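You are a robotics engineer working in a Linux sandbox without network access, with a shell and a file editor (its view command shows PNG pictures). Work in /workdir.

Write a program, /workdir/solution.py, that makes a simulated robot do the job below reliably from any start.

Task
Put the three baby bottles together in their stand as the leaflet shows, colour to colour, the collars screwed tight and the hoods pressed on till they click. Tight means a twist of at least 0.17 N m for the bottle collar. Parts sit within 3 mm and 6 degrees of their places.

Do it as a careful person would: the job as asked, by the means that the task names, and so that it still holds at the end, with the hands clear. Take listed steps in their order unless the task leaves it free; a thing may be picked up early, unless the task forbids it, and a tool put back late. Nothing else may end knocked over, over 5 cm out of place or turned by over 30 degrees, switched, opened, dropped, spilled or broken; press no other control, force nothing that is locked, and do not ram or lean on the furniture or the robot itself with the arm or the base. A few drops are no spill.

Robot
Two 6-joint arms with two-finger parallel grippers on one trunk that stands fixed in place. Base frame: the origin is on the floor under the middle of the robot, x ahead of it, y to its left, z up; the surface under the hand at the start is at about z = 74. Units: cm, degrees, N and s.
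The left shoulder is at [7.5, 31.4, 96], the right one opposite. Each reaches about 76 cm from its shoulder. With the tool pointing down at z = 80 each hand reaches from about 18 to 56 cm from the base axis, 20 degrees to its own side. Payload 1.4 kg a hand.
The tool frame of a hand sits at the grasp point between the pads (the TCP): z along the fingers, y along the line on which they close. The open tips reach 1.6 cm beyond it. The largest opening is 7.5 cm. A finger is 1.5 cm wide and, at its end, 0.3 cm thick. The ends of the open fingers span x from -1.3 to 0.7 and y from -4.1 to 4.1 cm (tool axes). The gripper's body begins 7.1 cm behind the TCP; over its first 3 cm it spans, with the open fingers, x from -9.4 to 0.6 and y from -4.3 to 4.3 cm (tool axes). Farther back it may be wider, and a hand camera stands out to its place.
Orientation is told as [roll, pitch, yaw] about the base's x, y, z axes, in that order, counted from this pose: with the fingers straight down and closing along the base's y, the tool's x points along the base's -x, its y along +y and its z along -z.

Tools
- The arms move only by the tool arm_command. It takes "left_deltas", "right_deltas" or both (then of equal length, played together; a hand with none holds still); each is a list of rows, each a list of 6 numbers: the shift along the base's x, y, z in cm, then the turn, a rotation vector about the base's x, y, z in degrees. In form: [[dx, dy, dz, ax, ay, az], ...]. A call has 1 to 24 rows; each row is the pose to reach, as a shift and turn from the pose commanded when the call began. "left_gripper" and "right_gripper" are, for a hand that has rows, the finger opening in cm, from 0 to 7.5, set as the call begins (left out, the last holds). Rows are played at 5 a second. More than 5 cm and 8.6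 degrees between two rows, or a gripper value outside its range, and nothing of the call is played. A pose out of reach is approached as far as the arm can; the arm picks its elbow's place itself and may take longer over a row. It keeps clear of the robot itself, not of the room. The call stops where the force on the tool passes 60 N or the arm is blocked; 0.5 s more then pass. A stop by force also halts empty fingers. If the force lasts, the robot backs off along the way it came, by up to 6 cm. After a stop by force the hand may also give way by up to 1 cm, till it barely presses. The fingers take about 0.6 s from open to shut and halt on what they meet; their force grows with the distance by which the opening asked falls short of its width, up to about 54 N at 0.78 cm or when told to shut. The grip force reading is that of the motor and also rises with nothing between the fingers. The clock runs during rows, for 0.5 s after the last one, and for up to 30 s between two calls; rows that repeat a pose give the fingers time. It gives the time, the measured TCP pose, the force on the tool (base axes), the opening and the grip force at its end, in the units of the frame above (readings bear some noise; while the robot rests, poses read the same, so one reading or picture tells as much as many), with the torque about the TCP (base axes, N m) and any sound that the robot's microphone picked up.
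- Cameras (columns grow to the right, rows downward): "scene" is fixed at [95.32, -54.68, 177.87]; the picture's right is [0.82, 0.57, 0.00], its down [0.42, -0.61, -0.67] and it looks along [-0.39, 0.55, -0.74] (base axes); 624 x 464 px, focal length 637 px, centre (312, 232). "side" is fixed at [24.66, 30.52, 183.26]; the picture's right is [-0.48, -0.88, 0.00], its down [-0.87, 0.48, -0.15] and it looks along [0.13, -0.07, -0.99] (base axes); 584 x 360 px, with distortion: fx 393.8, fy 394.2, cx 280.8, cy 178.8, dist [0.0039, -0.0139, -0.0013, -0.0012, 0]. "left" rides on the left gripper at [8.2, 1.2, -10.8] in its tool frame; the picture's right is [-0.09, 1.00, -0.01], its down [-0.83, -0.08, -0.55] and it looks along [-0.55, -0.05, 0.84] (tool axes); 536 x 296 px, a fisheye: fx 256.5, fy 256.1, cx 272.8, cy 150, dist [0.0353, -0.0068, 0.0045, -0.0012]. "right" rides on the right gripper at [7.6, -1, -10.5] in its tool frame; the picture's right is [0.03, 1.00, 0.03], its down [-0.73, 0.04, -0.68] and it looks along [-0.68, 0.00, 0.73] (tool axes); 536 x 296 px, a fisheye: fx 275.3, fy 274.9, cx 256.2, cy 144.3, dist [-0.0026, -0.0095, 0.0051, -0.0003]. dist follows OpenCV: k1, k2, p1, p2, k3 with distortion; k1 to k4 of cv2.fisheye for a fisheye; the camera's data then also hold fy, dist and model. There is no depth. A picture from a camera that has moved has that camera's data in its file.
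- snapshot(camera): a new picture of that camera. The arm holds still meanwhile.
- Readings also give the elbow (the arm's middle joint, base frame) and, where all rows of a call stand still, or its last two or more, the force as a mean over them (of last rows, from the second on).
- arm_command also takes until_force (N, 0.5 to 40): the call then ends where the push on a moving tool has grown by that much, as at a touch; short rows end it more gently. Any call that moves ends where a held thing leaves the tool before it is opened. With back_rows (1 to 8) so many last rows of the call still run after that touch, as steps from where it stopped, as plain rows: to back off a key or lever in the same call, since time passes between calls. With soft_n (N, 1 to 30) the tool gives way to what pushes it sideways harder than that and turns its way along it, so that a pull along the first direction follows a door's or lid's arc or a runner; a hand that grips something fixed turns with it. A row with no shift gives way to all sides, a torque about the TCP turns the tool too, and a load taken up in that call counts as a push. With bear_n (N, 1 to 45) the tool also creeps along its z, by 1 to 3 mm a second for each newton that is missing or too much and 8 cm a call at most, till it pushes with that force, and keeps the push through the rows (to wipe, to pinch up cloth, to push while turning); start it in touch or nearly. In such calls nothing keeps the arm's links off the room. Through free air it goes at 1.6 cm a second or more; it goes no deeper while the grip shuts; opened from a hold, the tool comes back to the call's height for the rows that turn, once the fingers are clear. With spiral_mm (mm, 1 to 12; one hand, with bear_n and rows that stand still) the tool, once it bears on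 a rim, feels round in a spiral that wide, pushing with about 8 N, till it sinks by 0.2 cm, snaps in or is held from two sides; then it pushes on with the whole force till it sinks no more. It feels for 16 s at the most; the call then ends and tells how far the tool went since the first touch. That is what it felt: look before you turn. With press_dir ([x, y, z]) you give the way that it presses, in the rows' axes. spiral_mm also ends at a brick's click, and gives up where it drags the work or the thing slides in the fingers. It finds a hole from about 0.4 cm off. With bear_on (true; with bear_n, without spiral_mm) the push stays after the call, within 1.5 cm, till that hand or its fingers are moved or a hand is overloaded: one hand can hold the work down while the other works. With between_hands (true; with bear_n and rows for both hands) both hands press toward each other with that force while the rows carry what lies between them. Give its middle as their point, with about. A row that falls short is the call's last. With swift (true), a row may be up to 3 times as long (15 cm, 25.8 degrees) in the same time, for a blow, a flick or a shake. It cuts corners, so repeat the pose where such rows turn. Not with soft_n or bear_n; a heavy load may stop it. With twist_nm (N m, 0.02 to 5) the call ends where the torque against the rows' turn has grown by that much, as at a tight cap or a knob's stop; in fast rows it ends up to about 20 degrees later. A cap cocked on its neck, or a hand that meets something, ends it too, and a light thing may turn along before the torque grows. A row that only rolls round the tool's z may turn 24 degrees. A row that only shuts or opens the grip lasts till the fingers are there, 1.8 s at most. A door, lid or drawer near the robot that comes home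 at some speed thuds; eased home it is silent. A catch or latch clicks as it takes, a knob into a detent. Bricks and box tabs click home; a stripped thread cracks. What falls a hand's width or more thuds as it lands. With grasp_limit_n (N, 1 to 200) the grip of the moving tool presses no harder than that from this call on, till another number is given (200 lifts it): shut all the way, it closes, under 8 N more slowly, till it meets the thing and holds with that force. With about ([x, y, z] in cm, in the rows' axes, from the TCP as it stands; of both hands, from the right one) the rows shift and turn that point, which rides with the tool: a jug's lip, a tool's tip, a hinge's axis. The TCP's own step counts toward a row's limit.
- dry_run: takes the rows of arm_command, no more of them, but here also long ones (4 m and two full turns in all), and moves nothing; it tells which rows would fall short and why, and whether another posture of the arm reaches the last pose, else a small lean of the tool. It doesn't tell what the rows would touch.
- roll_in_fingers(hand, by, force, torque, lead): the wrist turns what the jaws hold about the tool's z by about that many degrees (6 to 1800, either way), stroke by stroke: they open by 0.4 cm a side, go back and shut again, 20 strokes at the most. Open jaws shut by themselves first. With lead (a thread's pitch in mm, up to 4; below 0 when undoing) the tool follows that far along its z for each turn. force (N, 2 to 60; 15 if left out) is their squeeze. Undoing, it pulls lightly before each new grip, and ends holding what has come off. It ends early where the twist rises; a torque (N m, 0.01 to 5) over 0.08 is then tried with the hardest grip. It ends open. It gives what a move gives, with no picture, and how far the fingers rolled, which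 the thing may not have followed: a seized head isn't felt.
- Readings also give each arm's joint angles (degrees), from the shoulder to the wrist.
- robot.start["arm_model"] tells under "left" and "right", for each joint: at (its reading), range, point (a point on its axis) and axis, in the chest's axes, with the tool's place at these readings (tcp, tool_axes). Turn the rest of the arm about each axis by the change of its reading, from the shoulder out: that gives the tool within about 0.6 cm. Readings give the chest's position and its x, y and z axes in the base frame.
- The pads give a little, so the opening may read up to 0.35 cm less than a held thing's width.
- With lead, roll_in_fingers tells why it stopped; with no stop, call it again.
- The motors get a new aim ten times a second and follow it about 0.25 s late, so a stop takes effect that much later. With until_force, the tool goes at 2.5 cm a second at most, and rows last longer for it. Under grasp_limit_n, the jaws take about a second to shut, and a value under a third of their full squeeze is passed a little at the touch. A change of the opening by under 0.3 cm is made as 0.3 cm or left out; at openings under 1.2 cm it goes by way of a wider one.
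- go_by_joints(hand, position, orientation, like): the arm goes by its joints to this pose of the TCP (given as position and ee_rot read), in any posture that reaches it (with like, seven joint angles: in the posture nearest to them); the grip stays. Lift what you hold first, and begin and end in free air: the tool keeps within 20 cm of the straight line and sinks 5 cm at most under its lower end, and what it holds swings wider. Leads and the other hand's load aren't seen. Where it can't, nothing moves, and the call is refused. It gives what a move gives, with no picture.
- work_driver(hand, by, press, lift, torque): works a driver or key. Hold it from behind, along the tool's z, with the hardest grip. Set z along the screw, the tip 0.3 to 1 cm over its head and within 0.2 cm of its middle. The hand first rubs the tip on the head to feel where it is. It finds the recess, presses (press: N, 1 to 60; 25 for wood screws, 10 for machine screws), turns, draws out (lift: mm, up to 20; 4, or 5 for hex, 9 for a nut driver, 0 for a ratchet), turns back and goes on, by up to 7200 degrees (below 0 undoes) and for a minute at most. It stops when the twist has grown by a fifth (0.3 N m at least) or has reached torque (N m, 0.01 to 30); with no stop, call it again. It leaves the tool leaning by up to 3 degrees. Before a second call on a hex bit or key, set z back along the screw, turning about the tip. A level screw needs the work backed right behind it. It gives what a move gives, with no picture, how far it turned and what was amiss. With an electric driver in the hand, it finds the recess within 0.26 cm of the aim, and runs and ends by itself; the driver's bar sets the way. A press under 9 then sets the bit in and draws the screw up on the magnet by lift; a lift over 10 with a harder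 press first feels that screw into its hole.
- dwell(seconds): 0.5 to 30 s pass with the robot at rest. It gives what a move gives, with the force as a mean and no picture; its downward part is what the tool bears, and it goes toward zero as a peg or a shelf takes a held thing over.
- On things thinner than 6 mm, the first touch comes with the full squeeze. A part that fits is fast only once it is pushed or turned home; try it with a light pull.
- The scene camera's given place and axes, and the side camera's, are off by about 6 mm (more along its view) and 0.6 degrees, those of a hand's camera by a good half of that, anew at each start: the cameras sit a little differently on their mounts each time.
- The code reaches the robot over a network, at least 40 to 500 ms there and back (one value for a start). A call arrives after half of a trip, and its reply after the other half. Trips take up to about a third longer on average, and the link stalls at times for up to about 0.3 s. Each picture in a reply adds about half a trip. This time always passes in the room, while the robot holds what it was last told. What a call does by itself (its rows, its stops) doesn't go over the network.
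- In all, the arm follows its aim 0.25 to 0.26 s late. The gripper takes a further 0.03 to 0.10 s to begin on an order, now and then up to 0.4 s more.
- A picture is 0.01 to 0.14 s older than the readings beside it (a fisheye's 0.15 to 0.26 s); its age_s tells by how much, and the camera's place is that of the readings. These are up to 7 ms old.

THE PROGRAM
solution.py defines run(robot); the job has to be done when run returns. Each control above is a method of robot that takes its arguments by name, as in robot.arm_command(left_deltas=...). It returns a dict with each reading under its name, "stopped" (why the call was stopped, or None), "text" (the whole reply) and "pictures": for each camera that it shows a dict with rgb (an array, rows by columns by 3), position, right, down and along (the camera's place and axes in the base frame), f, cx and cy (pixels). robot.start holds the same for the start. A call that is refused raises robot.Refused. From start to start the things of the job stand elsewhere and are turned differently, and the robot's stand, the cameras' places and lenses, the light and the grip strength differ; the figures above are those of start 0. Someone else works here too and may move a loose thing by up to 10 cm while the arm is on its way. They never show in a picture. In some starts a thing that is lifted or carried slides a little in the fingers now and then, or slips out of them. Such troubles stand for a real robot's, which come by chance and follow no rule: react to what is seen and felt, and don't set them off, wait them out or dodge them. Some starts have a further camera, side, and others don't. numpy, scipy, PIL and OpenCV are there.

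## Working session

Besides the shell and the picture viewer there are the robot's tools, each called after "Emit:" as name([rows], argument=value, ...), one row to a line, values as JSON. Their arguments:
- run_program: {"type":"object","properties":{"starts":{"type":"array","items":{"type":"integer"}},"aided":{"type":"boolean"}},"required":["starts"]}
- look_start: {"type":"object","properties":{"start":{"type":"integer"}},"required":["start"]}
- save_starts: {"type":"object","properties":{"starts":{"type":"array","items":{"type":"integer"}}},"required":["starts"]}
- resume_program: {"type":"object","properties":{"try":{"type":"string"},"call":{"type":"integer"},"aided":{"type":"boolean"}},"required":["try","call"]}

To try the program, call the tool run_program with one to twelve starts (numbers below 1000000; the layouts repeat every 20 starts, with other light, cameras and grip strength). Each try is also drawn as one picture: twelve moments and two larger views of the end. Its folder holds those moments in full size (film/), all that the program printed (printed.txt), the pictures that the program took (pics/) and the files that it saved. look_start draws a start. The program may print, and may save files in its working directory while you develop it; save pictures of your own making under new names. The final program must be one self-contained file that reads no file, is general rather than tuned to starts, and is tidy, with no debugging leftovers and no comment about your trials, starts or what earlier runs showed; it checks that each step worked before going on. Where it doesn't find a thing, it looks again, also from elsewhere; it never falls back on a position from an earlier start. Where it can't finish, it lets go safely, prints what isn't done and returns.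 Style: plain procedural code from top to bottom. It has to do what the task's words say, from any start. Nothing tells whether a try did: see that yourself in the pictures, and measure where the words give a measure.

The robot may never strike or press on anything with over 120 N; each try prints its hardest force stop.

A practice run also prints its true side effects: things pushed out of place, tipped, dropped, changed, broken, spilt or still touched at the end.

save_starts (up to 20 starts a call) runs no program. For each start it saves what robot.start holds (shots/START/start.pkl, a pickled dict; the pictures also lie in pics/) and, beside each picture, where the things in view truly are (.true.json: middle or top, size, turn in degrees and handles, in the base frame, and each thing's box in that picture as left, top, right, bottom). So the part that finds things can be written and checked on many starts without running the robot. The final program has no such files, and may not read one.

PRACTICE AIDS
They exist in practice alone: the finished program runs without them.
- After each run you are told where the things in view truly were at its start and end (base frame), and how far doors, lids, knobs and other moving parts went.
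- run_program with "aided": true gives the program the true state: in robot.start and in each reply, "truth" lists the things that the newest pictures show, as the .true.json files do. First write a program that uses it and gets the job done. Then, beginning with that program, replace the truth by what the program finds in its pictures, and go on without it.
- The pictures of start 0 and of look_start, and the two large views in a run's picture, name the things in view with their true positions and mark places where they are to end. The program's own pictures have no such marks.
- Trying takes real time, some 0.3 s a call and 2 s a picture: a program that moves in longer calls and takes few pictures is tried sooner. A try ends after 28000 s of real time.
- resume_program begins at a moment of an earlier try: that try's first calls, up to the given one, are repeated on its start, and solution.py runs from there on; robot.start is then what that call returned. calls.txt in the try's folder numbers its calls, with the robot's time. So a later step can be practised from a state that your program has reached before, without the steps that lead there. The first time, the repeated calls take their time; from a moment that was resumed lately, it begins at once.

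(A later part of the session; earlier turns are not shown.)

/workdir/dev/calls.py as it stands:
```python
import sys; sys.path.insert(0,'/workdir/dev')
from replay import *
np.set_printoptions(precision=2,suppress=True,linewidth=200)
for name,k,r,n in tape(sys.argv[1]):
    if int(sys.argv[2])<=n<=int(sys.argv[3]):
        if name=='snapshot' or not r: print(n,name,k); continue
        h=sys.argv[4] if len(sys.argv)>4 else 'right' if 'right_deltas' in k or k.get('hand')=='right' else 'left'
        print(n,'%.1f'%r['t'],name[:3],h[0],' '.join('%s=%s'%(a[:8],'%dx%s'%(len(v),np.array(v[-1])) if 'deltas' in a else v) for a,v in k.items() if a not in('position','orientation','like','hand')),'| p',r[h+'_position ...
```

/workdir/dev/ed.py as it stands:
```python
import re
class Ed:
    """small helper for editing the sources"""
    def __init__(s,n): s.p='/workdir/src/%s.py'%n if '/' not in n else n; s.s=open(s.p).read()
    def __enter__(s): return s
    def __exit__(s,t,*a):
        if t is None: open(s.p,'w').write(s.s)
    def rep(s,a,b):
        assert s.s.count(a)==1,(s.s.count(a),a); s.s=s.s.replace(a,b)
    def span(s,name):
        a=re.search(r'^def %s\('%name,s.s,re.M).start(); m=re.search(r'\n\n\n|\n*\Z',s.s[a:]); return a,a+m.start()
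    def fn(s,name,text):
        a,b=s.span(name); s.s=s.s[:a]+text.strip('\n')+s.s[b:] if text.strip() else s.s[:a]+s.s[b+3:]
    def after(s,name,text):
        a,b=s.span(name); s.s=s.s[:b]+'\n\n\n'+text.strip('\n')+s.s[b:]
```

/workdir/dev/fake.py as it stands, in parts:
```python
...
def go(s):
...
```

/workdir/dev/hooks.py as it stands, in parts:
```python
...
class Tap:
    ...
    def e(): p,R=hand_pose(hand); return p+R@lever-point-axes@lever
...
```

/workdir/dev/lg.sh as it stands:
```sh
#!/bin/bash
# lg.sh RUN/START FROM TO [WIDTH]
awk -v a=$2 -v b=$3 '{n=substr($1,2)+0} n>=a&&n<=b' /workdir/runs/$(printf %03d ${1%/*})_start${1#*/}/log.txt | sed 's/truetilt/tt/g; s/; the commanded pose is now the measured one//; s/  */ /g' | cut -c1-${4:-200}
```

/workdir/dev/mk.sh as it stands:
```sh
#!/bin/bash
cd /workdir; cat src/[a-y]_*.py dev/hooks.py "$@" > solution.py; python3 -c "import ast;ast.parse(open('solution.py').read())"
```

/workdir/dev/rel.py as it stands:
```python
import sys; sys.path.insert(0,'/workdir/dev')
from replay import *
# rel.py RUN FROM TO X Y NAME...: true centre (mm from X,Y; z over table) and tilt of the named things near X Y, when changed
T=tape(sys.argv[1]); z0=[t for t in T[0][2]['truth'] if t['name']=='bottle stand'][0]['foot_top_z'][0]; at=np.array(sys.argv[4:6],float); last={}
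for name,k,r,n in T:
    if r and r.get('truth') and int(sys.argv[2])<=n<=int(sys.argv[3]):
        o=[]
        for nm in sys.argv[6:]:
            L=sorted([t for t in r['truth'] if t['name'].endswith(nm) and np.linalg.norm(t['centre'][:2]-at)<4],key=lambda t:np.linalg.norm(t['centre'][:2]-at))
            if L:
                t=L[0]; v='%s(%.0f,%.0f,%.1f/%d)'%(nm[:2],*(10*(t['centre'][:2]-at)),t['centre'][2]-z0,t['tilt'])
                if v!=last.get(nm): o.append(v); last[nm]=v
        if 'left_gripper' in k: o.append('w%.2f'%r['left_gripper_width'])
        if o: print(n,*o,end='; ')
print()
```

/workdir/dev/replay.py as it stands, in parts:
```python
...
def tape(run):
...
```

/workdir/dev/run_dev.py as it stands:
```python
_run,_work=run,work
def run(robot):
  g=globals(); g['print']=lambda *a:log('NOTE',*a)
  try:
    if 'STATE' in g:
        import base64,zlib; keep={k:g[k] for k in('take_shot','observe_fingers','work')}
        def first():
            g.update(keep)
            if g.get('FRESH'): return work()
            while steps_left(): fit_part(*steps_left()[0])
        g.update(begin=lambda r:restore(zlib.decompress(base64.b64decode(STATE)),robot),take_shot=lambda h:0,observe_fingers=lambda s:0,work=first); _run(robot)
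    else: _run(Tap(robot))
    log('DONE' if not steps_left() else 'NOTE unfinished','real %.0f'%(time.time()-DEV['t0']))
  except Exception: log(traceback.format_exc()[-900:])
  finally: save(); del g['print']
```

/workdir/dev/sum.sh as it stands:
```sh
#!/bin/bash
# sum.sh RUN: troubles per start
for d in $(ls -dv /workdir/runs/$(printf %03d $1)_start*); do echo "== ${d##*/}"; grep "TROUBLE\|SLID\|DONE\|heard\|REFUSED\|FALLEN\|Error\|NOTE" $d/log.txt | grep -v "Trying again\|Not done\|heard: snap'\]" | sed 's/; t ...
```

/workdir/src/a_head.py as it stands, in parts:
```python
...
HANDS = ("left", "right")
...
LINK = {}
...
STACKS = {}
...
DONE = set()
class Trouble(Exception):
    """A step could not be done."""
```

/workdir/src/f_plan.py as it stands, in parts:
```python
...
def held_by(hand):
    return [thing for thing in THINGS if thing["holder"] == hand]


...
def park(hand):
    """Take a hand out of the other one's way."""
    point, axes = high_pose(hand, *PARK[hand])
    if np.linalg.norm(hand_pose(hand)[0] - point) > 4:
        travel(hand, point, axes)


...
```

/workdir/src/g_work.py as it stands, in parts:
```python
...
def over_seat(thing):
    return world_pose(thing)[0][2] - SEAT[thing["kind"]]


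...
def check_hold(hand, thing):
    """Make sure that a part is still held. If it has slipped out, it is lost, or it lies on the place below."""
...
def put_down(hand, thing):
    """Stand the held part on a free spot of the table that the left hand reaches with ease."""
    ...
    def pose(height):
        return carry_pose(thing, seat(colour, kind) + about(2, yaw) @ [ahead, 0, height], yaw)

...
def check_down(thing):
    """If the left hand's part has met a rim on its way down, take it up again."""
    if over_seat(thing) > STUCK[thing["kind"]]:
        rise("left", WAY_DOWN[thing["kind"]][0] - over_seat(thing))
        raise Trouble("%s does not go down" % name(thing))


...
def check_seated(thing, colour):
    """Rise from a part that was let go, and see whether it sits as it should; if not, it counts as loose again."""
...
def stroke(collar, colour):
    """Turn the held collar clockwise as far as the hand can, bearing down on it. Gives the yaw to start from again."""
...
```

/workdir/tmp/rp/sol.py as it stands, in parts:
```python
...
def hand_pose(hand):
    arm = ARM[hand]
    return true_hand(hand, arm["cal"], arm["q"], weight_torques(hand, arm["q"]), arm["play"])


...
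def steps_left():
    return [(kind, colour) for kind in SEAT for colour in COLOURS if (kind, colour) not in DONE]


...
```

```bash
cd /workdir && export OMP_NUM_THREADS=1; python3 dev/calls.py 27/9 684 695 | cut -c1-230; python3 dev/rel.py 27/9 680 696 50.7 22.9 hood collar teat bottle; bash dev/lg.sh 28/18 380 390 200
```

```text
684 snapshot {'camera': 'left'}
685 914.0 arm l left_del=2x[-0.16  0.06 -0.83  0.19  1.19  0.04] | p [50.07, 22.63, 91.03] F [-0.7, -0.1, 0.5] M [-0.02, 0.07, -0.02] w 4.34 g 13.3  
686 914.9 arm l left_del=1x[-0.02  0.   -0.14  0.03  0.19  0.  ] | p [50.08, 22.71, 91.01] F [-5.6, 0.0, -0.9] M [0.0, 0.02, 0.02] w 4.34 g 12.2  
687 915.9 arm l left_del=1x[-0.15  0.08 -0.55  0.15  0.8   0.06] | p [49.93, 22.69, 90.33] F [-5.5, 1.2, -1.2] M [-0.03, -0.04, 0.02] w 4.34 g 12.9  
688 917.0 arm l left_del=2x[-0.73  0.06 -0.56  0.03  1.74 -0.04] | p [49.7, 22.63, 90.17] F [2.3, 1.0, 2.9] M [-0.04, 0.02, -0.04] w 4.34 g 12.4  
689 918.5 arm l left_del=3x[-1.12  0.06 -1.42  0.33  3.25 -0.13] | p [48.37, 22.86, 88.48] F [-6.2, 1.8, -0.4] M [-0.05, -0.09, -0.05] w 4.34 g 12.8  
690 920.2 arm l left_del=5x[-2.09  0.3  -2.86  0.87  5.86  0.12] | p [46.5, 23.18, 85.69] F [-0.6, 0.9, 1.7] M [0.08, -0.06, -0.05] w 4.34 g 12.2  
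691 922.1 arm l left_del=6x[-1.99  0.29 -3.6   0.66  5.65  0.02] | p [44.5, 23.51, 82.19] F [0.6, -0.1, 0.8] M [0.04, 0.03, -0.05] w 4.34 g 12.8  
692 923.9 arm l left_del=6x[-1.56  0.21 -4.23  0.4   3.93  0.24] | p [43.32, 23.61, 79.81] F [-0.8, -0.8, 13.0] M [0.22, -0.09, -0.05] w 4.42 g 17.2  
693 925.4 arm l left_del=4x[ 0.8  -0.02  2.6   0.01 -1.97 -0.02] | p [43.24, 23.62, 80.09] F [-0.4, 0.4, -1.5] M [0.0, 0.01, -0.02] w 4.42 g 16.5  
694 927.1 arm l left_del=5x[-0.19  0.03  0.04  0.08  0.44 -0.  ] grasp_li=200 left_gri=6.4 | p [43.1, 23.61, 80.01] F [0.2, -0.6, -0.1] M [-0.02, 0.04, 0.0] w 6.42 g 0.2 thud, thud 
695 928.6 arm l left_del=4x[ 0.19 -0.08  6.67 -0.01 -0.6   0.1 ] | p [42.93, 23.67, 85.69] F [0.3, -0.2, -2.6] M [-0.01, -0.06, 0.02] w 6.42 g 0.0 thud 
680 ho(0,1,20.5/2) co(-4,4,3.1/42); 681 ho(0,0,16.4/2); 685 ho(0,0,16.0/2); 687 ho(-1,0,15.3/1); 688 ho(-3,0,15.2/1); 689 ho(-16,2,13.5/3); 690 ho(-35,5,10.8/9); 694 w6.42; 
[381 521] look l gcol:95 ttea:81 ttea:67 gbot:84 | gcol at [41.93 35.13 11.67] tilt 0.7 err [ 0.02 0.32 -0.08] tt 1 inhand [0.64 0.02 1.98] 28.6
[381 521] -> gcol at [41.93 35.13 11.67] tilt 0.7 err [ 0.02 0.32 -0.08] tt 1 inhand [0.64 0.02 1.98] 28.6 left tcp [41.7 34.8 13.71] F [-0.4, -0.4, 0.6] M [0.01, 0.03, 0.02] w 4.35 g 51.8
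[383 527] -> gcol at [41.97 35.01 11.63] tilt 0.6 err [ 0.06 0.32 -0.02] tt 1 inhand [0.64 0.02 1.98] 28.6 seat [41.98 35.26 11.62] left tcp [41.64 35.24 13.67] F [3.6, 1.5, 2.3] M [-0.02, 0.13, -0.01
[385 529] look l gcol:84 ycol:82 pcol:100 phoo:100 ttea:59 ttea:74 ttea:87 gbot:86 ybot:79 pbot:90 | gcol at [41.67 35. 15.52] tilt 1.2 err [0.09 0.38 0.07] tt 1 inhand [0.71 0.03 1.93] 30.1
[385 529] SLID False 0.84->0.84 [0. 0. 0.] 0.0 gcol at [41.67 35. 15.52] tilt 1.2 err [0.09 0.38 0.07] tt 1 inhand [0.71 0.03 1.93] 30.1
[385 529] TROUBLE the green collar has slipped out
[385 529] NOTE Trying again: the green collar has slipped out.
[387 533] fit_part bottle green real 820 cpu 47
[387 533] pick left gbot 0.67 0.10 
[389 537] look l yhoo:100 ttea:86 ttea:84 gbot:54 ybot:72 pbot:79
[389 537] take_hold left gbot 0.67 0.10 
```

```bash
cd /workdir && export OMP_NUM_THREADS=1; python3 - <<'E'
import sys; sys.path.insert(0,'dev')
from ed import Ed
with Ed('a_head') as e:
    e.rep('''STUCK = {"bottle": 1.8, "vent": 0.9, "collar": 0.9, "hood": 0.5}  # a part that stays higher than this has met a rim
''','''# A part that stays higher than this has met a rim; so has a collar that does after its first stroke.
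STUCK, STUCK_AFTER_STROKE = {"bottle": 1.8, "vent": 0.9, "collar": 1.6, "hood": 0.5}, 0.9
''')
with Ed('g_work') as e:
    e.rep('''        raise Trouble("the stand is not where it was")
''','''        raise Trouble("the stand is not where it was")
    if kind == "collar" and not STACKS[colour][-1]["seen"]:
        check_seated(STACKS[colour][-1], colour)
        go("left", *pose(first))
''')
    e.rep('''        check_hold("left", thing)
        check_down(thing)
''','''        check_hold("left", thing)
    if kind in ("bottle", "vent", "collar"):
        check_down(thing, STUCK[kind])
''')
    e.rep('def check_down(thing):','def check_down(thing, highest):')
    e.rep('over_seat(thing) > STUCK[thing["kind"]]','over_seat(thing) > highest')
    e.rep('check_down(collar)','check_down(collar, STUCK_AFTER_STROKE)')
    e.rep('''        STACKS[colour].pop()
        leave_crooked''','''        STACKS[colour].pop()
        DONE.discard((thing["kind"], colour))
        leave_crooked''')
    e.rep('''    for force in forces:
        if LINK["clicks"] == clicks:''','''    """Press with one force after another, till there is a new click or the hand finds nothing to press on."""
    lowest = hand_pose("left")[0][2] - 1.5
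    for force in forces:
        if LINK["clicks"] == clicks and hand_pose("left")[0][2] > lowest - 0.03 * force:''')
with Ed('h_job') as e:
    e.rep('check_down(thing)','check_down(thing, STUCK[kind])')
    e.fn('withdraw','''
def withdraw(hand):
    """Set down whatever a hand still holds, and take it clear."""
    for _ in range(4):
        try:
            for thing in held_by(hand)[:1]:
                put_down(hand, next((each for each in held_by(hand) if each["kind"] == "bottle"), thing))
            return park(hand)
        except (Trouble, LINK["robot"].Refused) as trouble:
            print("The %s hand is not clear: %s." % (hand, trouble))
''')
    e.rep('''    withdraw()
''','''    for hand in HANDS:
        withdraw(hand)
''')
    e.rep('failed.count(steps_left()[0]) < 7','failed.count(steps_left()[0]) < 9')
E
python3 - <<'E'
import sys,re,glob; sys.path.insert(0,'/workdir/dev')
from replay import *
# how far does the read hand sink while pressing hoods
for d in sorted(glob.glob(W+'runs/030_*')):
    T=tape(os.path.basename(d)); print(d[-2:],end=': ')
    for i,t in enumerate(T):
        if t[2] and 'snap' in str(t[2].get('heard')):
            j=i
            while T[j][2].get('left_force',[0,0,0])[2]>3 or j==i: j-=1
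            r0=[x[2] for x in T[:j+1] if 'left_position' in x[2]][-1]
            print('w%.1f F%.0f dz%.1f'%(t[2]['left_gripper_width'],max(T[i][2]['left_force'][2],T[i-1][2].get('left_force',[0,0,0])[2]),t[2]['left_position'][2]-r0['left_position'][2]),end=' | ')
    print()
E
bash dev/mk.sh dev/run_dev.py; python3 dev/fake.py 9 28
```

```text
40: w2.0 F32 dz-1.1 | w2.0 F32 dz-1.1 | w2.0 F39 dz-1.4 | 
41: w2.0 F29 dz-1.2 | w2.0 F22 dz-0.6 | w4.6 F20 dz-0.9 | 
42: w4.5 F15 dz-0.6 | w1.9 F28 dz-0.8 | w2.0 F30 dz-0.7 | 
43: 
44: w2.0 F31 dz-1.1 | w4.5 F13 dz-1.1 | w2.0 F26 dz-0.9 | 
45: w2.0 F32 dz-1.4 | w2.0 F28 dz-0.9 | w4.5 F19 dz-1.6 | 
46: w4.5 F20 dz-0.5 | w4.5 F14 dz-0.2 | w2.0 F33 dz-1.0 | 
47: w2.0 F41 dz-1.8 | w2.0 F22 dz-1.1 | w1.9 F21 dz-0.9 | 
48: w4.5 F21 dz-1.9 | w4.5 F14 dz-0.4 | w4.5 F12 dz-0.4 | 
49: w2.0 F27 dz-1.6 | w2.0 F22 dz-0.7 | w2.0 F33 dz-1.4 | 
9 Lgbot:10 Lybot:10 Lpbot:10 Lgven:26 Lyven:14 Lpven:14 Lttea:22 Lttea:26 Rttea:18 Lttea:10 Lgcol:10 Lycol:18 Rpcol:10 Lpcol:10 Lghoo:18 Lyhoo:10 Lphoo:10
    [] [482 860] DONE real 21
28 Lgbot:10 Lybot:6 Lpbot:10 Lgven:38 Lyven:38 Lpven:38 Lttea:10 Lttea:10 Lttea:26 Lgcol:14 Lycol:10 Rpcol:10 Lpcol:10 Lghoo:10 Ryhoo:30 Lyhoo:10 Lphoo:30
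    [] [470 849] DONE real 16
```

Emit:
run_program(starts=[43,47,50,51,52,53,54,55,56,57,58,59], aided=true)

```text
start 43: the program ran to its end; ended at 1142 s after 829 calls; force stops 0; side effects: none; picture: runs/031_start43/film.png
truly, at the start (base frame, cm): bottle stand middle [41.1, 20.5, 76.1], turned -100.0 degrees; vented baby bottle middle [35.4, 60.2, 80.5], turned -128.0 degrees; vent tube middle [46.2, 60.8, 80.8], turned -34.0 degrees; latex teat middle [30.0, 8.3, 76.3], turned -89.0 degrees; vented baby bottle middle [25.5, 32.8, 80.5], turned -102.0 degrees; vent tube middle [44.0, 54.7, 80.8], turned 63.0 degrees; latex teat middle [30.3, 2.3, 76.3], turned -123.0 degrees; vented baby bottle middle [22.1, 50.4, 80.5], turned -98.0 degrees; vent tube middle [41.7, 48.6, 80.8], turned -149.0 degrees; latex teat middle [31.4, -18.3, 76.3], turned -79.0 degrees; bottle collar middle [38.4, -1.4, 75.4], turned -105.0 degrees; bottle hood middle [52.7, -14.2, 76.8], turned -63.0 degrees; bottle collar middle [44.3, -19.5, 75.4], turned -65.0 degrees; bottle hood middle [59.4, 4.1, 76.8], turned -85.0 degrees; bottle collar middle [41.2, -8.2, 75.4], turned -90.0 degrees; bottle hood middle [55.5, -4.3, 76.8], turned -77.0 degrees
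truly, at the end (base frame, cm): bottle stand middle [41.0, 20.6, 76.1], turned -100.0 degrees; vented baby bottle middle [42.4, 29.0, 81.3], turned 159.0 degrees; vent tube middle [42.4, 29.0, 83.8], turned -102.0 degrees; latex teat middle [42.4, 29.0, 89.5], turned -67.0 degrees; vented baby bottle middle [40.9, 20.6, 81.3], turned -94.0 degrees; vent tube middle [40.8, 20.5, 83.8], turned 69.0 degrees; latex teat middle [40.8, 20.5, 89.5], turned -53.0 degrees; vented baby bottle middle [39.5, 12.2, 81.3], turned 130.0 degrees; vent tube middle [39.5, 12.3, 83.8], turned 118.0 degrees; latex teat middle [39.5, 12.3, 89.5], turned -51.0 degrees; bottle collar middle [42.4, 29.0, 87.1], turned 90.0 degrees; bottle hood middle [42.4, 29.0, 89.8], turned 11.0 degrees; bottle collar middle [40.9, 20.6, 87.1], turned -130.0 degrees; bottle hood middle [40.9, 20.6, 89.8], turned -74.0 degrees; bottle collar middle [39.5, 12.2, 87.1], turned 69.0 degrees; bottle hood middle [39.5, 12.2, 89.8], turned -57.0 degrees

start 47: the program ran to its end; ended at 1115 s after 809 calls; force stops 0; side effects: none; picture: runs/031_start47/film.png
truly, at the start (base frame, cm): bottle stand middle [48.4, 19.2, 75.0], turned -103.0 degrees; vented baby bottle middle [31.3, 35.3, 79.4], turned -99.0 degrees; vent tube middle [54.2, 59.2, 79.8], turned 159.0 degrees; latex teat middle [26.3, 6.2, 75.2], turned -95.0 degrees; vented baby bottle middle [32.1, 46.7, 79.4], turned -99.0 degrees; vent tube middle [49.2, 47.1, 79.8], turned 91.0 degrees; latex teat middle [26.7, -9.3, 75.2], turned -50.0 degrees; vented baby bottle middle [30.0, 61.6, 79.4], turned -43.0 degrees; vent tube middle [51.7, 53.2, 79.8], turned -176.0 degrees; latex teat middle [26.4, -14.8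, 75.2], turned -99.0 degrees; bottle collar middle [39.5, -21.2, 74.4], turned -95.0 degrees; bottle hood middle [40.0, -2.7, 75.8], turned -91.0 degrees; bottle collar middle [37.3, 6.3, 74.4], turned -120.0 degrees; bottle hood middle [55.7, -7.4, 75.8], turned -89.0 degrees; bottle collar middle [39.1, -10.6, 74.4], turned -92.0 degrees; bottle hood middle [57.6, 6.1, 75.8], turned -58.0 degrees
truly, at the end (base frame, cm): bottle stand middle [48.2, 19.4, 75.0], turned -102.0 degrees; vented baby bottle middle [49.9, 27.7, 80.2], turned -148.0 degrees; vent tube middle [49.9, 27.7, 82.8], turned 96.0 degrees; latex teat middle [49.9, 27.6, 88.4], turned -60.0 degrees; vented baby bottle middle [48.1, 19.5, 80.2], turned -116.0 degrees; vent tube middle [48.2, 19.4, 82.8], turned 87.0 degrees; latex teat middle [48.2, 19.4, 88.4], turned 30.0 degrees; vented baby bottle middle [46.3, 11.2, 80.2], turned 166.0 degrees; vent tube middle [46.3, 11.3, 82.8], turned 89.0 degrees; latex teat middle [46.3, 11.2, 88.4], turned -84.0 degrees; bottle collar middle [49.9, 27.7, 86.0], turned 132.0 degrees; bottle hood middle [49.9, 27.7, 88.7], turned -50.0 degrees; bottle collar middle [48.1, 19.5, 86.0], turned 57.0 degrees; bottle hood middle [48.1, 19.5, 88.7], turned -67.0 degrees; bottle collar middle [46.3, 11.2, 86.0], turned 74.0 degrees; bottle hood middle [46.3, 11.2, 88.7], turned -105.0 degrees

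start 50: the program ran to its end; ended at 1655 s after 957 calls; force stops 0; side effects: none; picture: runs/031_start50/film.png
truly, at the start (base frame, cm): bottle stand middle [39.7, 22.9, 76.0], turned -105.0 degrees; vented baby bottle middle [22.0, 61.9, 80.4], turned -106.0 degrees; vent tube middle [52.2, 62.5, 80.7], turned -152.0 degrees; latex teat middle [27.3, 1.0, 76.2], turned -65.0 degrees; vented baby bottle middle [24.4, 52.3, 80.4], turned -84.0 degrees; vent tube middle [48.7, 57.1, 80.7], turned -162.0 degrees; latex teat middle [28.3, -12.3, 76.2], turned -76.0 degrees; vented baby bottle middle [30.8, 42.2, 80.4], turned -46.0 degrees; vent tube middle [45.1, 51.6, 80.7], turned 166.0 degrees; latex teat middle [38.9, 4.5, 76.2], turned -104.0 degrees; bottle collar middle [43.0, -14.9, 75.3], turned -64.0 degrees; bottle hood middle [50.6, -3.6, 76.7], turned -97.0 degrees; bottle collar middle [41.2, -3.7, 75.3], turned -57.0 degrees; bottle hood middle [34.1, -17.8, 76.7], turned -110.0 degrees; bottle collar middle [28.0, 13.8, 75.3], turned -62.0 degrees; bottle hood middle [58.5, -9.6, 76.7], turned -60.0 degrees
truly, at the end (base frame, cm): bottle stand middle [39.7, 22.9, 76.0], turned -105.0 degrees; vented baby bottle middle [41.7, 31.1, 81.2], turned 168.0 degrees; vent tube middle [41.6, 31.1, 83.7], turned 145.0 degrees; latex teat middle [41.6, 31.1, 89.4], turned -35.0 degrees; vented baby bottle middle [39.7, 22.9, 81.2], turned -154.0 degrees; vent tube middle [39.8, 23.0, 83.7], turned 137.0 degrees; latex teat middle [37.7, 14.8, 89.4], turned -67.0 degrees; vented baby bottle middle [37.6, 14.8, 81.2], turned -157.0 degrees; vent tube middle [37.7, 14.7, 83.7], turned 81.0 degrees; latex teat middle [39.8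, 22.9, 89.4], turned -103.0 degrees; bottle collar middle [41.7, 31.1, 86.9], turned 171.0 degrees; bottle hood middle [41.7, 31.1, 89.6], turned -79.0 degrees; bottle collar middle [39.7, 22.9, 86.9], turned 139.0 degrees; bottle hood middle [39.7, 22.9, 89.8], turned -120.0 degrees; bottle collar middle [37.6, 14.8, 86.9], turned 151.0 degrees; bottle hood middle [58.5, -9.6, 76.7], turned -60.0 degrees

start 51: the program ran to its end; ended at 1372 s after 944 calls; force stops 0; side effects: none; picture: runs/031_start51/film.png
truly, at the start (base frame, cm): bottle stand middle [49.7, 20.5, 75.3], turned -80.0 degrees; vented baby bottle middle [41.0, 68.7, 79.7], turned -103.0 degrees; vent tube middle [54.8, 61.8, 80.1], turned -22.0 degrees; latex teat middle [32.4, -0.2, 75.5], turned -62.0 degrees; vented baby bottle middle [31.1, 35.8, 79.7], turned -83.0 degrees; vent tube middle [53.3, 48.9, 80.1], turned -76.0 degrees; latex teat middle [36.0, -11.3, 75.5], turned -101.0 degrees; vented baby bottle middle [35.0, 50.5, 79.7], turned -79.0 degrees; vent tube middle [54.0, 55.3, 80.1], turned 146.0 degrees; latex teat middle [42.4, 2.4, 75.5], turned -113.0 degrees; bottle collar middle [45.0, -7.3, 74.7], turned -91.0 degrees; bottle hood middle [33.6, -22.2, 76.1], turned -93.0 degrees; bottle collar middle [42.7, -20.7, 74.7], turned -114.0 degrees; bottle hood middle [56.9, -5.1, 76.1], turned -67.0 degrees; bottle collar middle [32.6, 12.2, 74.7], turned -104.0 degrees; bottle hood middle [52.4, -12.1, 76.1], turned -89.0 degrees
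truly, at the end (base frame, cm): bottle stand middle [49.7, 20.5, 75.3], turned -80.0 degrees; vented baby bottle middle [48.2, 28.9, 80.5], turned -139.0 degrees; vent tube middle [48.3, 28.9, 83.1], turned -47.0 degrees; latex teat middle [48.3, 28.9, 88.7], turned -8.0 degrees; vented baby bottle middle [49.6, 20.6, 80.5], turned -166.0 degrees; vent tube middle [49.5, 20.7, 83.1], turned -143.0 degrees; latex teat middle [51.0, 12.2, 88.7], turned -70.0 degrees; vented baby bottle middle [51.0, 12.2, 80.5], turned -151.0 degrees; vent tube middle [51.0, 12.2, 83.1], turned 95.0 degrees; latex teat middle [49.5, 20.6, 88.7], turned -123.0 degrees; bottle collar middle [48.2, 28.9, 86.3], turned 146.0 degrees; bottle hood middle [48.2, 28.9, 89.0], turned -38.0 degrees; bottle collar middle [49.6, 20.6, 86.3], turned 101.0 degrees; bottle hood middle [49.6, 20.6, 89.0], turned -45.0 degrees; bottle collar middle [51.0, 12.2, 86.3], turned 116.0 degrees; bottle hood middle [51.0, 12.2, 89.0], turned -41.0 degrees

start 52: the program ran to its end; ended at 1104 s after 820 calls; force stops 0; side effects: none; picture: runs/031_start52/film.png
truly, at the start (base frame, cm): bottle stand middle [47.5, 20.5, 75.0], turned -131.0 degrees; vented baby bottle middle [25.8, 42.2, 79.4], turned -91.0 degrees; vent tube middle [44.3, 45.3, 79.7], turned -128.0 degrees; latex teat middle [52.1, 1.3, 75.2], turned -83.0 degrees; vented baby bottle middle [27.3, 51.5, 79.4], turned -84.0 degrees; vent tube middle [51.6, 56.1, 79.7], turned -3.0 degrees; latex teat middle [31.4, -8.2, 75.2], turned -98.0 degrees; vented baby bottle middle [31.6, 65.5, 79.4], turned -52.0 degrees; vent tube middle [47.9, 50.7, 79.7], turned -86.0 degrees; latex teat middle [29.8,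 -19.7, 75.2], turned -55.0 degrees; bottle collar middle [42.5, -23.2, 74.3], turned -76.0 degrees; bottle hood middle [58.2, -8.0, 75.7], turned -54.0 degrees; bottle collar middle [38.3, -11.7, 74.3], turned -109.0 degrees; bottle hood middle [33.1, 6.0, 75.7], turned -88.0 degrees; bottle collar middle [39.0, -0.7, 74.3], turned -53.0 degrees; bottle hood middle [45.1, -10.4, 75.7], turned -96.0 degrees
truly, at the end (base frame, cm): bottle stand middle [47.4, 20.6, 75.0], turned -131.0 degrees; vented baby bottle middle [52.8, 27.0, 80.2], turned -117.0 degrees; vent tube middle [52.8, 27.0, 82.7], turned 163.0 degrees; latex teat middle [47.2, 20.6, 88.4], turned -56.0 degrees; vented baby bottle middle [47.3, 20.6, 80.2], turned -77.0 degrees; vent tube middle [47.2, 20.6, 82.7], turned -24.0 degrees; latex teat middle [52.7, 27.0, 88.4], turned -93.0 degrees; vented baby bottle middle [41.7, 14.2, 80.2], turned -179.0 degrees; vent tube middle [41.7, 14.2, 82.7], turned -169.0 degrees; latex teat middle [41.6, 14.2, 88.4], turned -46.0 degrees; bottle collar middle [52.8, 27.0, 86.0], turned 154.0 degrees; bottle hood middle [52.8, 27.0, 88.7], turned -21.0 degrees; bottle collar middle [47.3, 20.6, 86.0], turned 105.0 degrees; bottle hood middle [47.3, 20.6, 88.7], turned -59.0 degrees; bottle collar middle [41.7, 14.2, 86.0], turned 113.0 degrees; bottle hood middle [41.7, 14.2, 88.7], turned -74.0 degrees

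start 53: the program ran to its end; ended at 1218 s after 845 calls; force stops 0; side effects: none; picture: runs/031_start53/film.png
truly, at the start (base frame, cm): bottle stand middle [47.7, 21.4, 74.9], turned -78.0 degrees; vented baby bottle middle [31.5, 34.9, 79.3], turned -111.0 degrees; vent tube middle [48.4, 48.0, 79.6], turned -8.0 degrees; latex teat middle [44.0, -1.5, 75.1], turned -91.0 degrees; vented baby bottle middle [34.6, 57.5, 79.3], turned -86.0 degrees; vent tube middle [51.1, 60.8, 79.6], turned 50.0 degrees; latex teat middle [31.8, -8.0, 75.1], turned -74.0 degrees; vented baby bottle middle [36.6, 46.9, 79.3], turned -48.0 degrees; vent tube middle [49.8, 54.4, 79.6], turned -66.0 degrees; latex teat middle [58.0, -1.8, 75.1], turned -89.0 degrees; bottle collar middle [41.3, -11.4, 74.2], turned -90.0 degrees; bottle hood middle [32.6, -19.9, 75.6], turned -97.0 degrees; bottle collar middle [36.2, 7.5, 74.2], turned -108.0 degrees; bottle hood middle [38.3, -0.9, 75.6], turned -68.0 degrees; bottle collar middle [40.3, -22.3, 74.2], turned -39.0 degrees; bottle hood middle [59.5, -17.5, 75.6], turned -103.0 degrees
truly, at the end (base frame, cm): bottle stand middle [47.4, 21.5, 74.9], turned -77.0 degrees; vented baby bottle middle [45.5, 29.8, 80.1], turned -119.0 degrees; vent tube middle [45.5, 29.9, 82.6], turned -26.0 degrees; latex teat middle [47.3, 21.4, 88.3], turned -24.0 degrees; vented baby bottle middle [47.3, 21.6, 80.1], turned -94.0 degrees; vent tube middle [47.3, 21.5, 82.6], turned 69.0 degrees; latex teat middle [45.5, 29.9, 88.3], turned -21.0 degrees; vented baby bottle middle [49.2, 13.2, 80.1], turned -141.0 degrees; vent tube middle [49.1, 13.3, 82.6], turned -144.0 degrees; latex teat middle [49.1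, 13.3, 88.3], turned -111.0 degrees; bottle collar middle [45.5, 29.8, 85.8], turned 134.0 degrees; bottle hood middle [45.5, 29.8, 88.5], turned -35.0 degrees; bottle collar middle [47.3, 21.6, 85.8], turned 179.0 degrees; bottle hood middle [47.3, 21.6, 88.5], turned -42.0 degrees; bottle collar middle [49.2, 13.2, 85.8], turned 172.0 degrees; bottle hood middle [49.2, 13.2, 88.5], turned -53.0 degrees

start 54: the program ran to its end; ended at 1700 s after 1182 calls; force stops 0; side effects: none; picture: runs/031_start54/film.png
truly, at the start (base frame, cm): bottle stand middle [51.5, 17.5, 76.5], turned -144.0 degrees; vented baby bottle middle [35.7, 49.1, 80.9], turned -93.0 degrees; vent tube middle [53.2, 56.0, 81.2], turned 155.0 degrees; latex teat middle [27.3, -5.8, 76.7], turned -101.0 degrees; vented baby bottle middle [40.1, 59.6, 80.9], turned -142.0 degrees; vent tube middle [52.3, 43.0, 81.2], turned 7.0 degrees; latex teat middle [28.4, -15.0, 76.7], turned -64.0 degrees; vented baby bottle middle [33.3, 25.2, 80.9], turned -46.0 degrees; vent tube middle [52.7, 49.5, 81.2], turned -70.0 degrees; latex teat middle [50.7, -20.4, 76.7], turned -91.0 degrees; bottle collar middle [38.4, -19.8, 75.8], turned -79.0 degrees; bottle hood middle [60.6, -6.0, 77.2], turned -77.0 degrees; bottle collar middle [39.0, -4.7, 75.8], turned -81.0 degrees; bottle hood middle [48.8, -4.9, 77.2], turned -96.0 degrees; bottle collar middle [37.6, -12.0, 75.8], turned -69.0 degrees; bottle hood middle [31.1, -24.6, 77.2], turned -135.0 degrees
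truly, at the end (base frame, cm): bottle stand middle [51.5, 17.5, 76.5], turned -144.0 degrees; vented baby bottle middle [58.6, 22.5, 81.7], turned -157.0 degrees; vent tube middle [58.5, 22.6, 84.2], turned 119.0 degrees; latex teat middle [58.5, 22.6, 89.9], turned -52.0 degrees; vented baby bottle middle [51.6, 17.4, 81.7], turned 178.0 degrees; vent tube middle [51.6, 17.6, 84.2], turned -28.0 degrees; latex teat middle [51.6, 17.6, 89.9], turned -20.0 degrees; vented baby bottle middle [44.5, 12.6, 81.7], turned -15.0 degrees; vent tube middle [44.5, 12.6, 84.2], turned -117.0 degrees; latex teat middle [44.4, 12.6, 89.9], turned -26.0 degrees; bottle collar middle [28.0, 12.0, 75.8], turned -28.0 degrees; bottle hood middle [60.6, -6.0, 77.2], turned -77.0 degrees; bottle collar middle [39.0, -4.7, 75.8], turned -81.0 degrees; bottle hood middle [48.8, -4.9, 77.2], turned -96.0 degrees; bottle collar middle [37.6, -12.0, 75.8], turned -69.0 degrees; bottle hood middle [31.1, -24.6, 77.2], turned -135.0 degrees

start 55: the program ran to its end; ended at 1171 s after 943 calls; force stops 0; side effects: none; picture: runs/031_start55/film.png
truly, at the start (base frame, cm): bottle stand middle [47.8, 18.1, 75.6], turned -86.0 degrees; vented baby bottle middle [28.0, 56.2, 80.0], turned -110.0 degrees; vent tube middle [43.3, 46.1, 80.4], turned 122.0 degrees; latex teat middle [33.2, -5.3, 75.8], turned -99.0 degrees; vented baby bottle middle [27.5, 35.2, 80.0], turned -106.0 degrees; vent tube middle [46.2, 51.9, 80.4], turned -175.0 degrees; latex teat middle [53.4, -13.7, 75.8], turned -67.0 degrees; vented baby bottle middle [30.3, 47.5, 80.0], turned -29.0 degrees; vent tube middle [49.1, 57.7, 80.4], turned 127.0 degrees; latex teat middle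 [32.2, -15.4, 75.8], turned -132.0 degrees; bottle collar middle [41.2, -10.8, 75.0], turned -65.0 degrees; bottle hood middle [51.1, -20.8, 76.4], turned -87.0 degrees; bottle collar middle [39.8, -24.0, 75.0], turned -71.0 degrees; bottle hood middle [55.9, -4.9, 76.4], turned -70.0 degrees; bottle collar middle [31.5, 8.7, 75.0], turned -119.0 degrees; bottle hood middle [32.1, 0.2, 76.4], turned -88.0 degrees
truly, at the end (base frame, cm): bottle stand middle [47.8, 18.2, 75.6], turned -86.0 degrees; vented baby bottle middle [47.1, 26.6, 80.8], turned -147.0 degrees; vent tube middle [47.1, 26.5, 83.4], turned 113.0 degrees; latex teat middle [47.1, 26.5, 89.0], turned -1.0 degrees; vented baby bottle middle [47.7, 18.3, 80.8], turned -128.0 degrees; vent tube middle [47.7, 18.2, 83.4], turned 166.0 degrees; latex teat middle [48.3, 9.8, 89.0], turned -65.0 degrees; vented baby bottle middle [48.3, 9.8, 80.8], turned -151.0 degrees; vent tube middle [48.3, 9.8, 83.4], turned 24.0 degrees; latex teat middle [47.6, 18.3, 89.0], turned -80.0 degrees; bottle collar middle [47.1, 26.6, 86.6], turned 177.0 degrees; bottle hood middle [47.1, 26.6, 89.3], turned -14.0 degrees; bottle collar middle [47.7, 18.3, 86.6], turned -158.0 degrees; bottle hood middle [47.7, 18.3, 89.3], turned -36.0 degrees; bottle collar middle [48.3, 9.8, 86.6], turned 45.0 degrees; bottle hood middle [48.3, 9.8, 89.3], turned -86.0 degrees

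start 56: the program ran to its end; ended at 1077 s after 798 calls; force stops 0; side effects: none; picture: runs/031_start56/film.png
truly, at the start (base frame, cm): bottle stand middle [46.4, 23.0, 76.1], turned -109.0 degrees; vented baby bottle middle [24.4, 55.3, 80.5], turned -80.0 degrees; vent tube middle [49.0, 50.4, 80.9], turned -130.0 degrees; latex teat middle [30.4, 5.6, 76.3], turned -89.0 degrees; vented baby bottle middle [25.5, 64.6, 80.5], turned -105.0 degrees; vent tube middle [48.4, 56.9, 80.9], turned -45.0 degrees; latex teat middle [29.1, 0.5, 76.3], turned -96.0 degrees; vented baby bottle middle [25.7, 39.1, 80.5], turned -40.0 degrees; vent tube middle [47.9, 63.3, 80.9], turned 147.0 degrees; latex teat middle [30.0, -7.7, 76.3], turned -90.0 degrees; bottle collar middle [41.5, -6.5, 75.5], turned -81.0 degrees; bottle hood middle [52.4, 6.2, 76.9], turned -80.0 degrees; bottle collar middle [37.5, 0.0, 75.5], turned -126.0 degrees; bottle hood middle [55.4, -15.0, 76.9], turned -110.0 degrees; bottle collar middle [46.2, -14.4, 75.5], turned -87.0 degrees; bottle hood middle [56.4, -3.2, 76.9], turned -42.0 degrees
truly, at the end (base frame, cm): bottle stand middle [46.4, 23.2, 76.1], turned -109.0 degrees; vented baby bottle middle [49.2, 31.1, 81.3], turned -172.0 degrees; vent tube middle [49.2, 31.1, 83.9], turned 166.0 degrees; latex teat middle [49.2, 31.1, 89.5], turned -34.0 degrees; vented baby bottle middle [46.2, 23.1, 81.3], turned 151.0 degrees; vent tube middle [46.2, 23.2, 83.9], turned -111.0 degrees; latex teat middle [46.2, 23.2, 89.5], turned -71.0 degrees; vented baby bottle middle [43.5, 15.3, 81.3], turned -158.0 degrees; vent tube middle [43.4, 15.3, 83.9], turned 48.0 degrees; latex teat middle [43.4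, 15.2, 89.5], turned -94.0 degrees; bottle collar middle [49.2, 31.1, 87.1], turned 107.0 degrees; bottle hood middle [49.2, 31.1, 89.8], turned -66.0 degrees; bottle collar middle [46.2, 23.1, 87.1], turned 63.0 degrees; bottle hood middle [46.2, 23.1, 89.8], turned -53.0 degrees; bottle collar middle [43.5, 15.3, 87.1], turned 113.0 degrees; bottle hood middle [43.5, 15.3, 89.8], turned -31.0 degrees

start 57: the program ran to its end; ended at 1121 s after 825 calls; force stops 0; side effects: none; picture: runs/031_start57/film.png
truly, at the start (base frame, cm): bottle stand middle [43.9, 12.5, 74.9], turned -116.0 degrees; vented baby bottle middle [31.1, 33.5, 79.3], turned -102.0 degrees; vent tube middle [65.4, 49.6, 79.6], turned 106.0 degrees; latex teat middle [29.7, 4.6, 75.1], turned -115.0 degrees; vented baby bottle middle [35.6, 46.3, 79.3], turned -81.0 degrees; vent tube middle [59.9, 37.8, 79.6], turned 163.0 degrees; latex teat middle [28.1, -10.7, 75.1], turned -67.0 degrees; vented baby bottle middle [51.5, 53.9, 79.3], turned -83.0 degrees; vent tube middle [62.6, 43.7, 79.6], turned -103.0 degrees; latex teat middle [26.7, -22.9, 75.1], turned -107.0 degrees; bottle collar middle [37.3, -14.1, 74.2], turned -67.0 degrees; bottle hood middle [55.0, -19.4, 75.6], turned -58.0 degrees; bottle collar middle [33.5, -22.3, 74.2], turned -98.0 degrees; bottle hood middle [47.1, -15.7, 75.6], turned -101.0 degrees; bottle collar middle [38.4, -7.6, 74.2], turned -103.0 degrees; bottle hood middle [51.2, -7.3, 75.6], turned -104.0 degrees
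truly, at the end (base frame, cm): bottle stand middle [43.9, 12.5, 74.9], turned -116.0 degrees; vented baby bottle middle [47.5, 20.2, 80.1], turned -96.0 degrees; vent tube middle [47.5, 20.1, 82.6], turned 102.0 degrees; latex teat middle [47.5, 20.1, 88.3], turned -44.0 degrees; vented baby bottle middle [43.8, 12.5, 80.1], turned -93.0 degrees; vent tube middle [43.8, 12.5, 82.6], turned 178.0 degrees; latex teat middle [43.9, 12.5, 88.3], turned 36.0 degrees; vented baby bottle middle [40.0, 4.9, 80.1], turned -169.0 degrees; vent tube middle [40.1, 4.9, 82.6], turned 172.0 degrees; latex teat middle [40.1, 4.9, 88.3], turned -104.0 degrees; bottle collar middle [47.5, 20.2, 85.8], turned -163.0 degrees; bottle hood middle [47.5, 20.2, 88.5], turned 19.0 degrees; bottle collar middle [43.8, 12.5, 85.8], turned 179.0 degrees; bottle hood middle [43.8, 12.5, 88.5], turned -78.0 degrees; bottle collar middle [40.0, 4.9, 85.8], turned 53.0 degrees; bottle hood middle [40.0, 4.9, 88.5], turned -72.0 degrees

start 58: the program ran to its end; ended at 1149 s after 813 calls; force stops 0; side effects: none; picture: runs/031_start58/film.png
truly, at the start (base frame, cm): bottle stand middle [43.2, 26.5, 76.6], turned -81.0 degrees; vented baby bottle middle [30.4, 53.9, 81.0], turned -102.0 degrees; vent tube middle [60.7, 44.3, 81.3], turned 3.0 degrees; latex teat middle [31.0, 15.6, 76.8], turned -96.0 degrees; vented baby bottle middle [44.5, 55.1, 81.0], turned -118.0 degrees; vent tube middle [60.2, 50.8, 81.3], turned -161.0 degrees; latex teat middle [27.6, -3.2, 76.8], turned -91.0 degrees; vented baby bottle middle [26.5, 40.6, 81.0], turned -72.0 degrees; vent tube middle [61.2, 37.9, 81.3], turned 170.0 degrees; latex teat middle [35.4, -13.3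, 76.8], turned -62.0 degrees; bottle collar middle [45.5, -14.9, 75.9], turned -79.0 degrees; bottle hood middle [52.7, 8.4, 77.3], turned -51.0 degrees; bottle collar middle [42.6, -9.0, 75.9], turned -60.0 degrees; bottle hood middle [65.8, 6.7, 77.3], turned -110.0 degrees; bottle collar middle [40.1, 4.8, 75.9], turned -60.0 degrees; bottle hood middle [51.6, -15.8, 77.3], turned -103.0 degrees
truly, at the end (base frame, cm): bottle stand middle [43.1, 26.5, 76.6], turned -81.0 degrees; vented baby bottle middle [41.7, 34.9, 81.8], turned -68.0 degrees; vent tube middle [41.7, 35.0, 84.3], turned 67.0 degrees; latex teat middle [41.7, 35.0, 90.0], turned 5.0 degrees; vented baby bottle middle [43.0, 26.5, 81.8], turned -107.0 degrees; vent tube middle [42.9, 26.6, 84.3], turned -156.0 degrees; latex teat middle [42.9, 26.6, 90.0], turned -4.0 degrees; vented baby bottle middle [44.3, 18.2, 81.8], turned -160.0 degrees; vent tube middle [44.3, 18.3, 84.3], turned 110.0 degrees; latex teat middle [44.3, 18.3, 90.0], turned -74.0 degrees; bottle collar middle [41.7, 34.9, 87.6], turned -76.0 degrees; bottle hood middle [41.7, 34.9, 90.3], turned -33.0 degrees; bottle collar middle [43.0, 26.5, 87.6], turned -164.0 degrees; bottle hood middle [43.0, 26.5, 90.3], turned -79.0 degrees; bottle collar middle [44.3, 18.2, 87.6], turned 45.0 degrees; bottle hood middle [44.3, 18.2, 90.3], turned -50.0 degrees

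start 59: the program ran to its end; ended at 1053 s after 825 calls; force stops 0; side effects: none; picture: runs/031_start59/film.png
truly, at the start (base frame, cm): bottle stand middle [47.2, 18.6, 75.1], turned -90.0 degrees; vented baby bottle middle [35.1, 41.9, 79.5], turned -118.0 degrees; vent tube middle [57.9, 47.1, 79.9], turned -105.0 degrees; latex teat middle [37.8, 10.7, 75.3], turned -95.0 degrees; vented baby bottle middle [41.7, 56.9, 79.5], turned -113.0 degrees; vent tube middle [56.2, 60.0, 79.9], turned -75.0 degrees; latex teat middle [30.9, -5.4, 75.3], turned -124.0 degrees; vented baby bottle middle [27.6, 58.9, 79.5], turned -58.0 degrees; vent tube middle [57.1, 53.5, 79.9], turned -11.0 degrees; latex teat middle [30.2, -17.1, 75.3], turned -86.0 degrees; bottle collar middle [39.9, -10.5, 74.5], turned -96.0 degrees; bottle hood middle [55.6, 9.0, 75.9], turned -107.0 degrees; bottle collar middle [37.6, -20.2, 74.5], turned -89.0 degrees; bottle hood middle [43.5, -4.4, 75.9], turned -110.0 degrees; bottle collar middle [33.4, 5.8, 74.5], turned -93.0 degrees; bottle hood middle [56.9, -6.3, 75.9], turned -110.0 degrees
truly, at the end (base frame, cm): bottle stand middle [47.0, 18.6, 75.1], turned -90.0 degrees; vented baby bottle middle [46.9, 27.1, 80.3], turned -107.0 degrees; vent tube middle [46.8, 27.1, 82.9], turned -91.0 degrees; latex teat middle [46.8, 27.0, 88.5], turned 26.0 degrees; vented baby bottle middle [46.9, 18.6, 80.3], turned 141.0 degrees; vent tube middle [47.0, 18.6, 82.9], turned -158.0 degrees; latex teat middle [47.0, 18.6, 88.5], turned -126.0 degrees; vented baby bottle middle [47.0, 10.2, 80.3], turned 175.0 degrees; vent tube middle [47.1, 10.1, 82.9], turned -94.0 degrees; latex teat middle [47.1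, 10.1, 88.5], turned -84.0 degrees; bottle collar middle [46.9, 27.1, 86.1], turned -148.0 degrees; bottle hood middle [46.9, 27.1, 88.8], turned -104.0 degrees; bottle collar middle [46.9, 18.6, 86.1], turned 114.0 degrees; bottle hood middle [46.9, 18.6, 88.8], turned -84.0 degrees; bottle collar middle [47.0, 10.2, 86.1], turned 69.0 degrees; bottle hood middle [47.0, 10.2, 88.8], turned -86.0 degrees
```

```bash
cd /workdir; bash dev/sum.sh 31 180 12
```

```text
== 031_start43
[141 190]   SLID True 0.46->0.70 [0.1  0.   0.19] -0.6 gven at [43.38 28.62 13.92] tilt 1.5 err [ 0.97 -0.2   0.22] tt 0 inhand [0.89 0.01 2.22] 25.0
[254 318]    TROUBLE the tan teat is not between the jaws ttea at [ 32.06 -18.44   0.01] tilt 0.2 err [-3.24  6.47  0.01] tt 0
[829 1142] DONE real 1747
== 031_start47
[809 1115] DONE real 1807
== 031_start50
[613 1085]   TROUBLE the green hood is not where it was ghoo at [51.38 -3.44 -0.02] tilt 0.4 err [-5.73 -2.63  0.  ] tt 0
[740 1295]   TROUBLE the yellow hood does not sit in its place yhoo at [40.57 23.06 13.25] tilt 0.0 err [ 2.07 -0.34  0.27] tt 24
[748 1307]    SLID True 0.45->0.70 [-0.02 -0.02  0.86] -6.5 yhoo at [40.52 22.98 12.12] tilt 7.3 err [ 1.82 -0.15 -0.88] tt 24 inhand [ 0.59 -0.1   3.92] 2.8
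[750 1310]   SLID True 0.52->0.76 [-0.31 -0.07 -0.06] -7.5 yhoo at [40.81 22.88 16.78] tilt 14.9 err [ 1.81 -0.13 -0.78] tt 24 inhand [ 0.27 -0.18  3.86] -5.4
[766 1332]  TROUBLE stopped in row 2 (left hand): the held thing left the tool
[774 1344]    SLID True 0.51->0.86 [0.13 0.07 0.64] -4.0 yhoo at [40.27 23.16 12.29] tilt 4.7 err [ 1.77 -0.05 -0.8 ] tt 24 inhand [0.62 0.03 3.82] 5.5
[776 1347]   SLID True 0.47->0.74 [-0.42 -0.14 -0.09] -10.3 yhoo at [40.54 22.93 17.09] tilt 14.7 err [ 1.65 -0.09 -0.67] tt 24 inhand [ 0.2  -0.12  3.7 ] -5.2
[795 1374]  TROUBLE stopped in row 2 (left hand): the held thing left the tool
[836 1441]  TROUBLE the yellow hood is out of reach
[876 1515]  TROUBLE the yellow hood is out of reach
[916 1581]  TROUBLE the yellow hood is out of reach
[956 1648]  TROUBLE the yellow hood is out of reach
== 031_start51
[109 164]   SLID True 0.34->0.83 [ 0.87 -0.08 -0.23] 6.6 ybot at [49.01 20.77  2.06] tilt 5.7 err [-0.53  0.13 -0.07] tt 6 inhand [ 2.02 -0.09  8.12] 16.6
[607 873]   TROUBLE the pink collar is not where it was pcol at [32.35 12.2  -0.03] tilt 0.1 err [ 1.15 -5.   -0.08] tt 0
[944 1372] DONE real 2058
== 031_start52
[820 1104] DONE real 1760
== 031_start53
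[76 130]   SLID True 0.31->0.90 [-0.49  0.02  0.1 ] -4.2 ybot at [47.13 20.91  5.28] tilt 4.4 err [-0.79  0.02  0.06] tt 4 inhand [ 0.8  -0.01  8.73] 6.0
[734 1065]   SLID True 0.28->0.95 [ 0.2  -0.    0.28] -0.1 ghoo at [44.74 29.71 17.43] tilt 0.6 err [-0.64 -0.01  0.05] tt 1 inhand [ 1.14 -0.    3.28] 26.3
[845 1218] DONE real 1886
== 031_start54
[53 104]   TROUBLE the stand is not where it was gbot at [59.64 22.28  5.71] tilt 0.5 err [1.02 0.44 0.11] tt 1 inhand [ 3.31 -0.04  8.04] 25.8
[95 174]   TROUBLE the stand is not where it was gbot at [59.6  22.39  6.02] tilt 1.1 err [1.08 0.28 0.02] tt 2 inhand [3.45 0.03 8.13] 25.0
[156 264]   TROUBLE the green bottle does not go down gbot at [59.73 22.56  4.91] tilt 0.4 err [1.1  0.19 0.31] tt 1 inhand [3.46 0.03 8.03] 24.4
[271 410]   SLID True 0.78->0.93 [0.07 0.   0.18] -0.8 yven at [52.43 17.23 21.97] tilt 0.4 err [1.01 0.02 0.17] tt 1 inhand [ 0.57 -0.01  2.33] 25.0
[293 439]   SLID True 0.80->0.93 [-0.02 -0.    0.07] -3.2 pven at [53.72 49.65 19.37] tilt 4.0 err [1.07 0.2  0.07] tt 4 inhand [ 0.47 -0.02  2.12] 25.9
[319 477]   SLID True 0.62->0.89 [ 0.12 -0.    0.24] -0.0 ttea at [59.41 22.76 15.95] tilt 0.1 err [1.01 0.06 0.15] tt 1 inhand [ 0.98 -0.    2.53] 29.4
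[479 693]  TROUBLE the green collar cannot be brought within reach
[565 816]  TROUBLE the green collar cannot be brought within reach
[652 941]  TROUBLE the green collar cannot be brought within reach
[739 1063]  TROUBLE the green collar cannot be brought within reach
[830 1187]  TROUBLE the green collar cannot be brought within reach
[917 1308]  TROUBLE the green collar cannot be brought within reach
== 031_start55
[895 1116]   TROUBLE the pink hood does not sit in its place phoo at [48.61 10.09 13.25] tilt 0.0 err [ 0.01 -0.31 -0.13] tt 12
[943 1171] DONE real 1822
== 031_start56
[798 1077] DONE real 1776
== 031_start57
[825 1121] DONE real 1791
== 031_start58
[131 183]   SLID True 0.66->0.96 [0.08 0.01 0.16] -0.7 gven at [60.14 44.73 19.19] tilt 1.1 err [-0.71  0.38 -0.41] tt 1 inhand [0.95 0.02 2.15] 37.6
[474 666]  SLID False 0.81->0.81 [0. 0. 0.] 0.0 ycol at [43.04 26.5  15.46] tilt 0.6 err [-0.05  0.2   0.01] tt 1 inhand [ 0.2  -0.01  1.9 ] 17.8
[519 731]   TROUBLE the pink collar is not where it was pcol at [40.09  4.94 -0.02] tilt 0.3 err [-5.91  0.35  0.03] tt 0
[813 1149] DONE real 1773
== 031_start59
[50 90]   SLID False 0.51->0.51 [0. 0. 0.] 0.0 ghoo at [55.16  8.84  0.07] tilt 0.6 err [-0.45 -0.19 -0.01] tt 0 inhand [0.41 0.04 2.58] 17.9
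[825 1052] DONE real 1688
```

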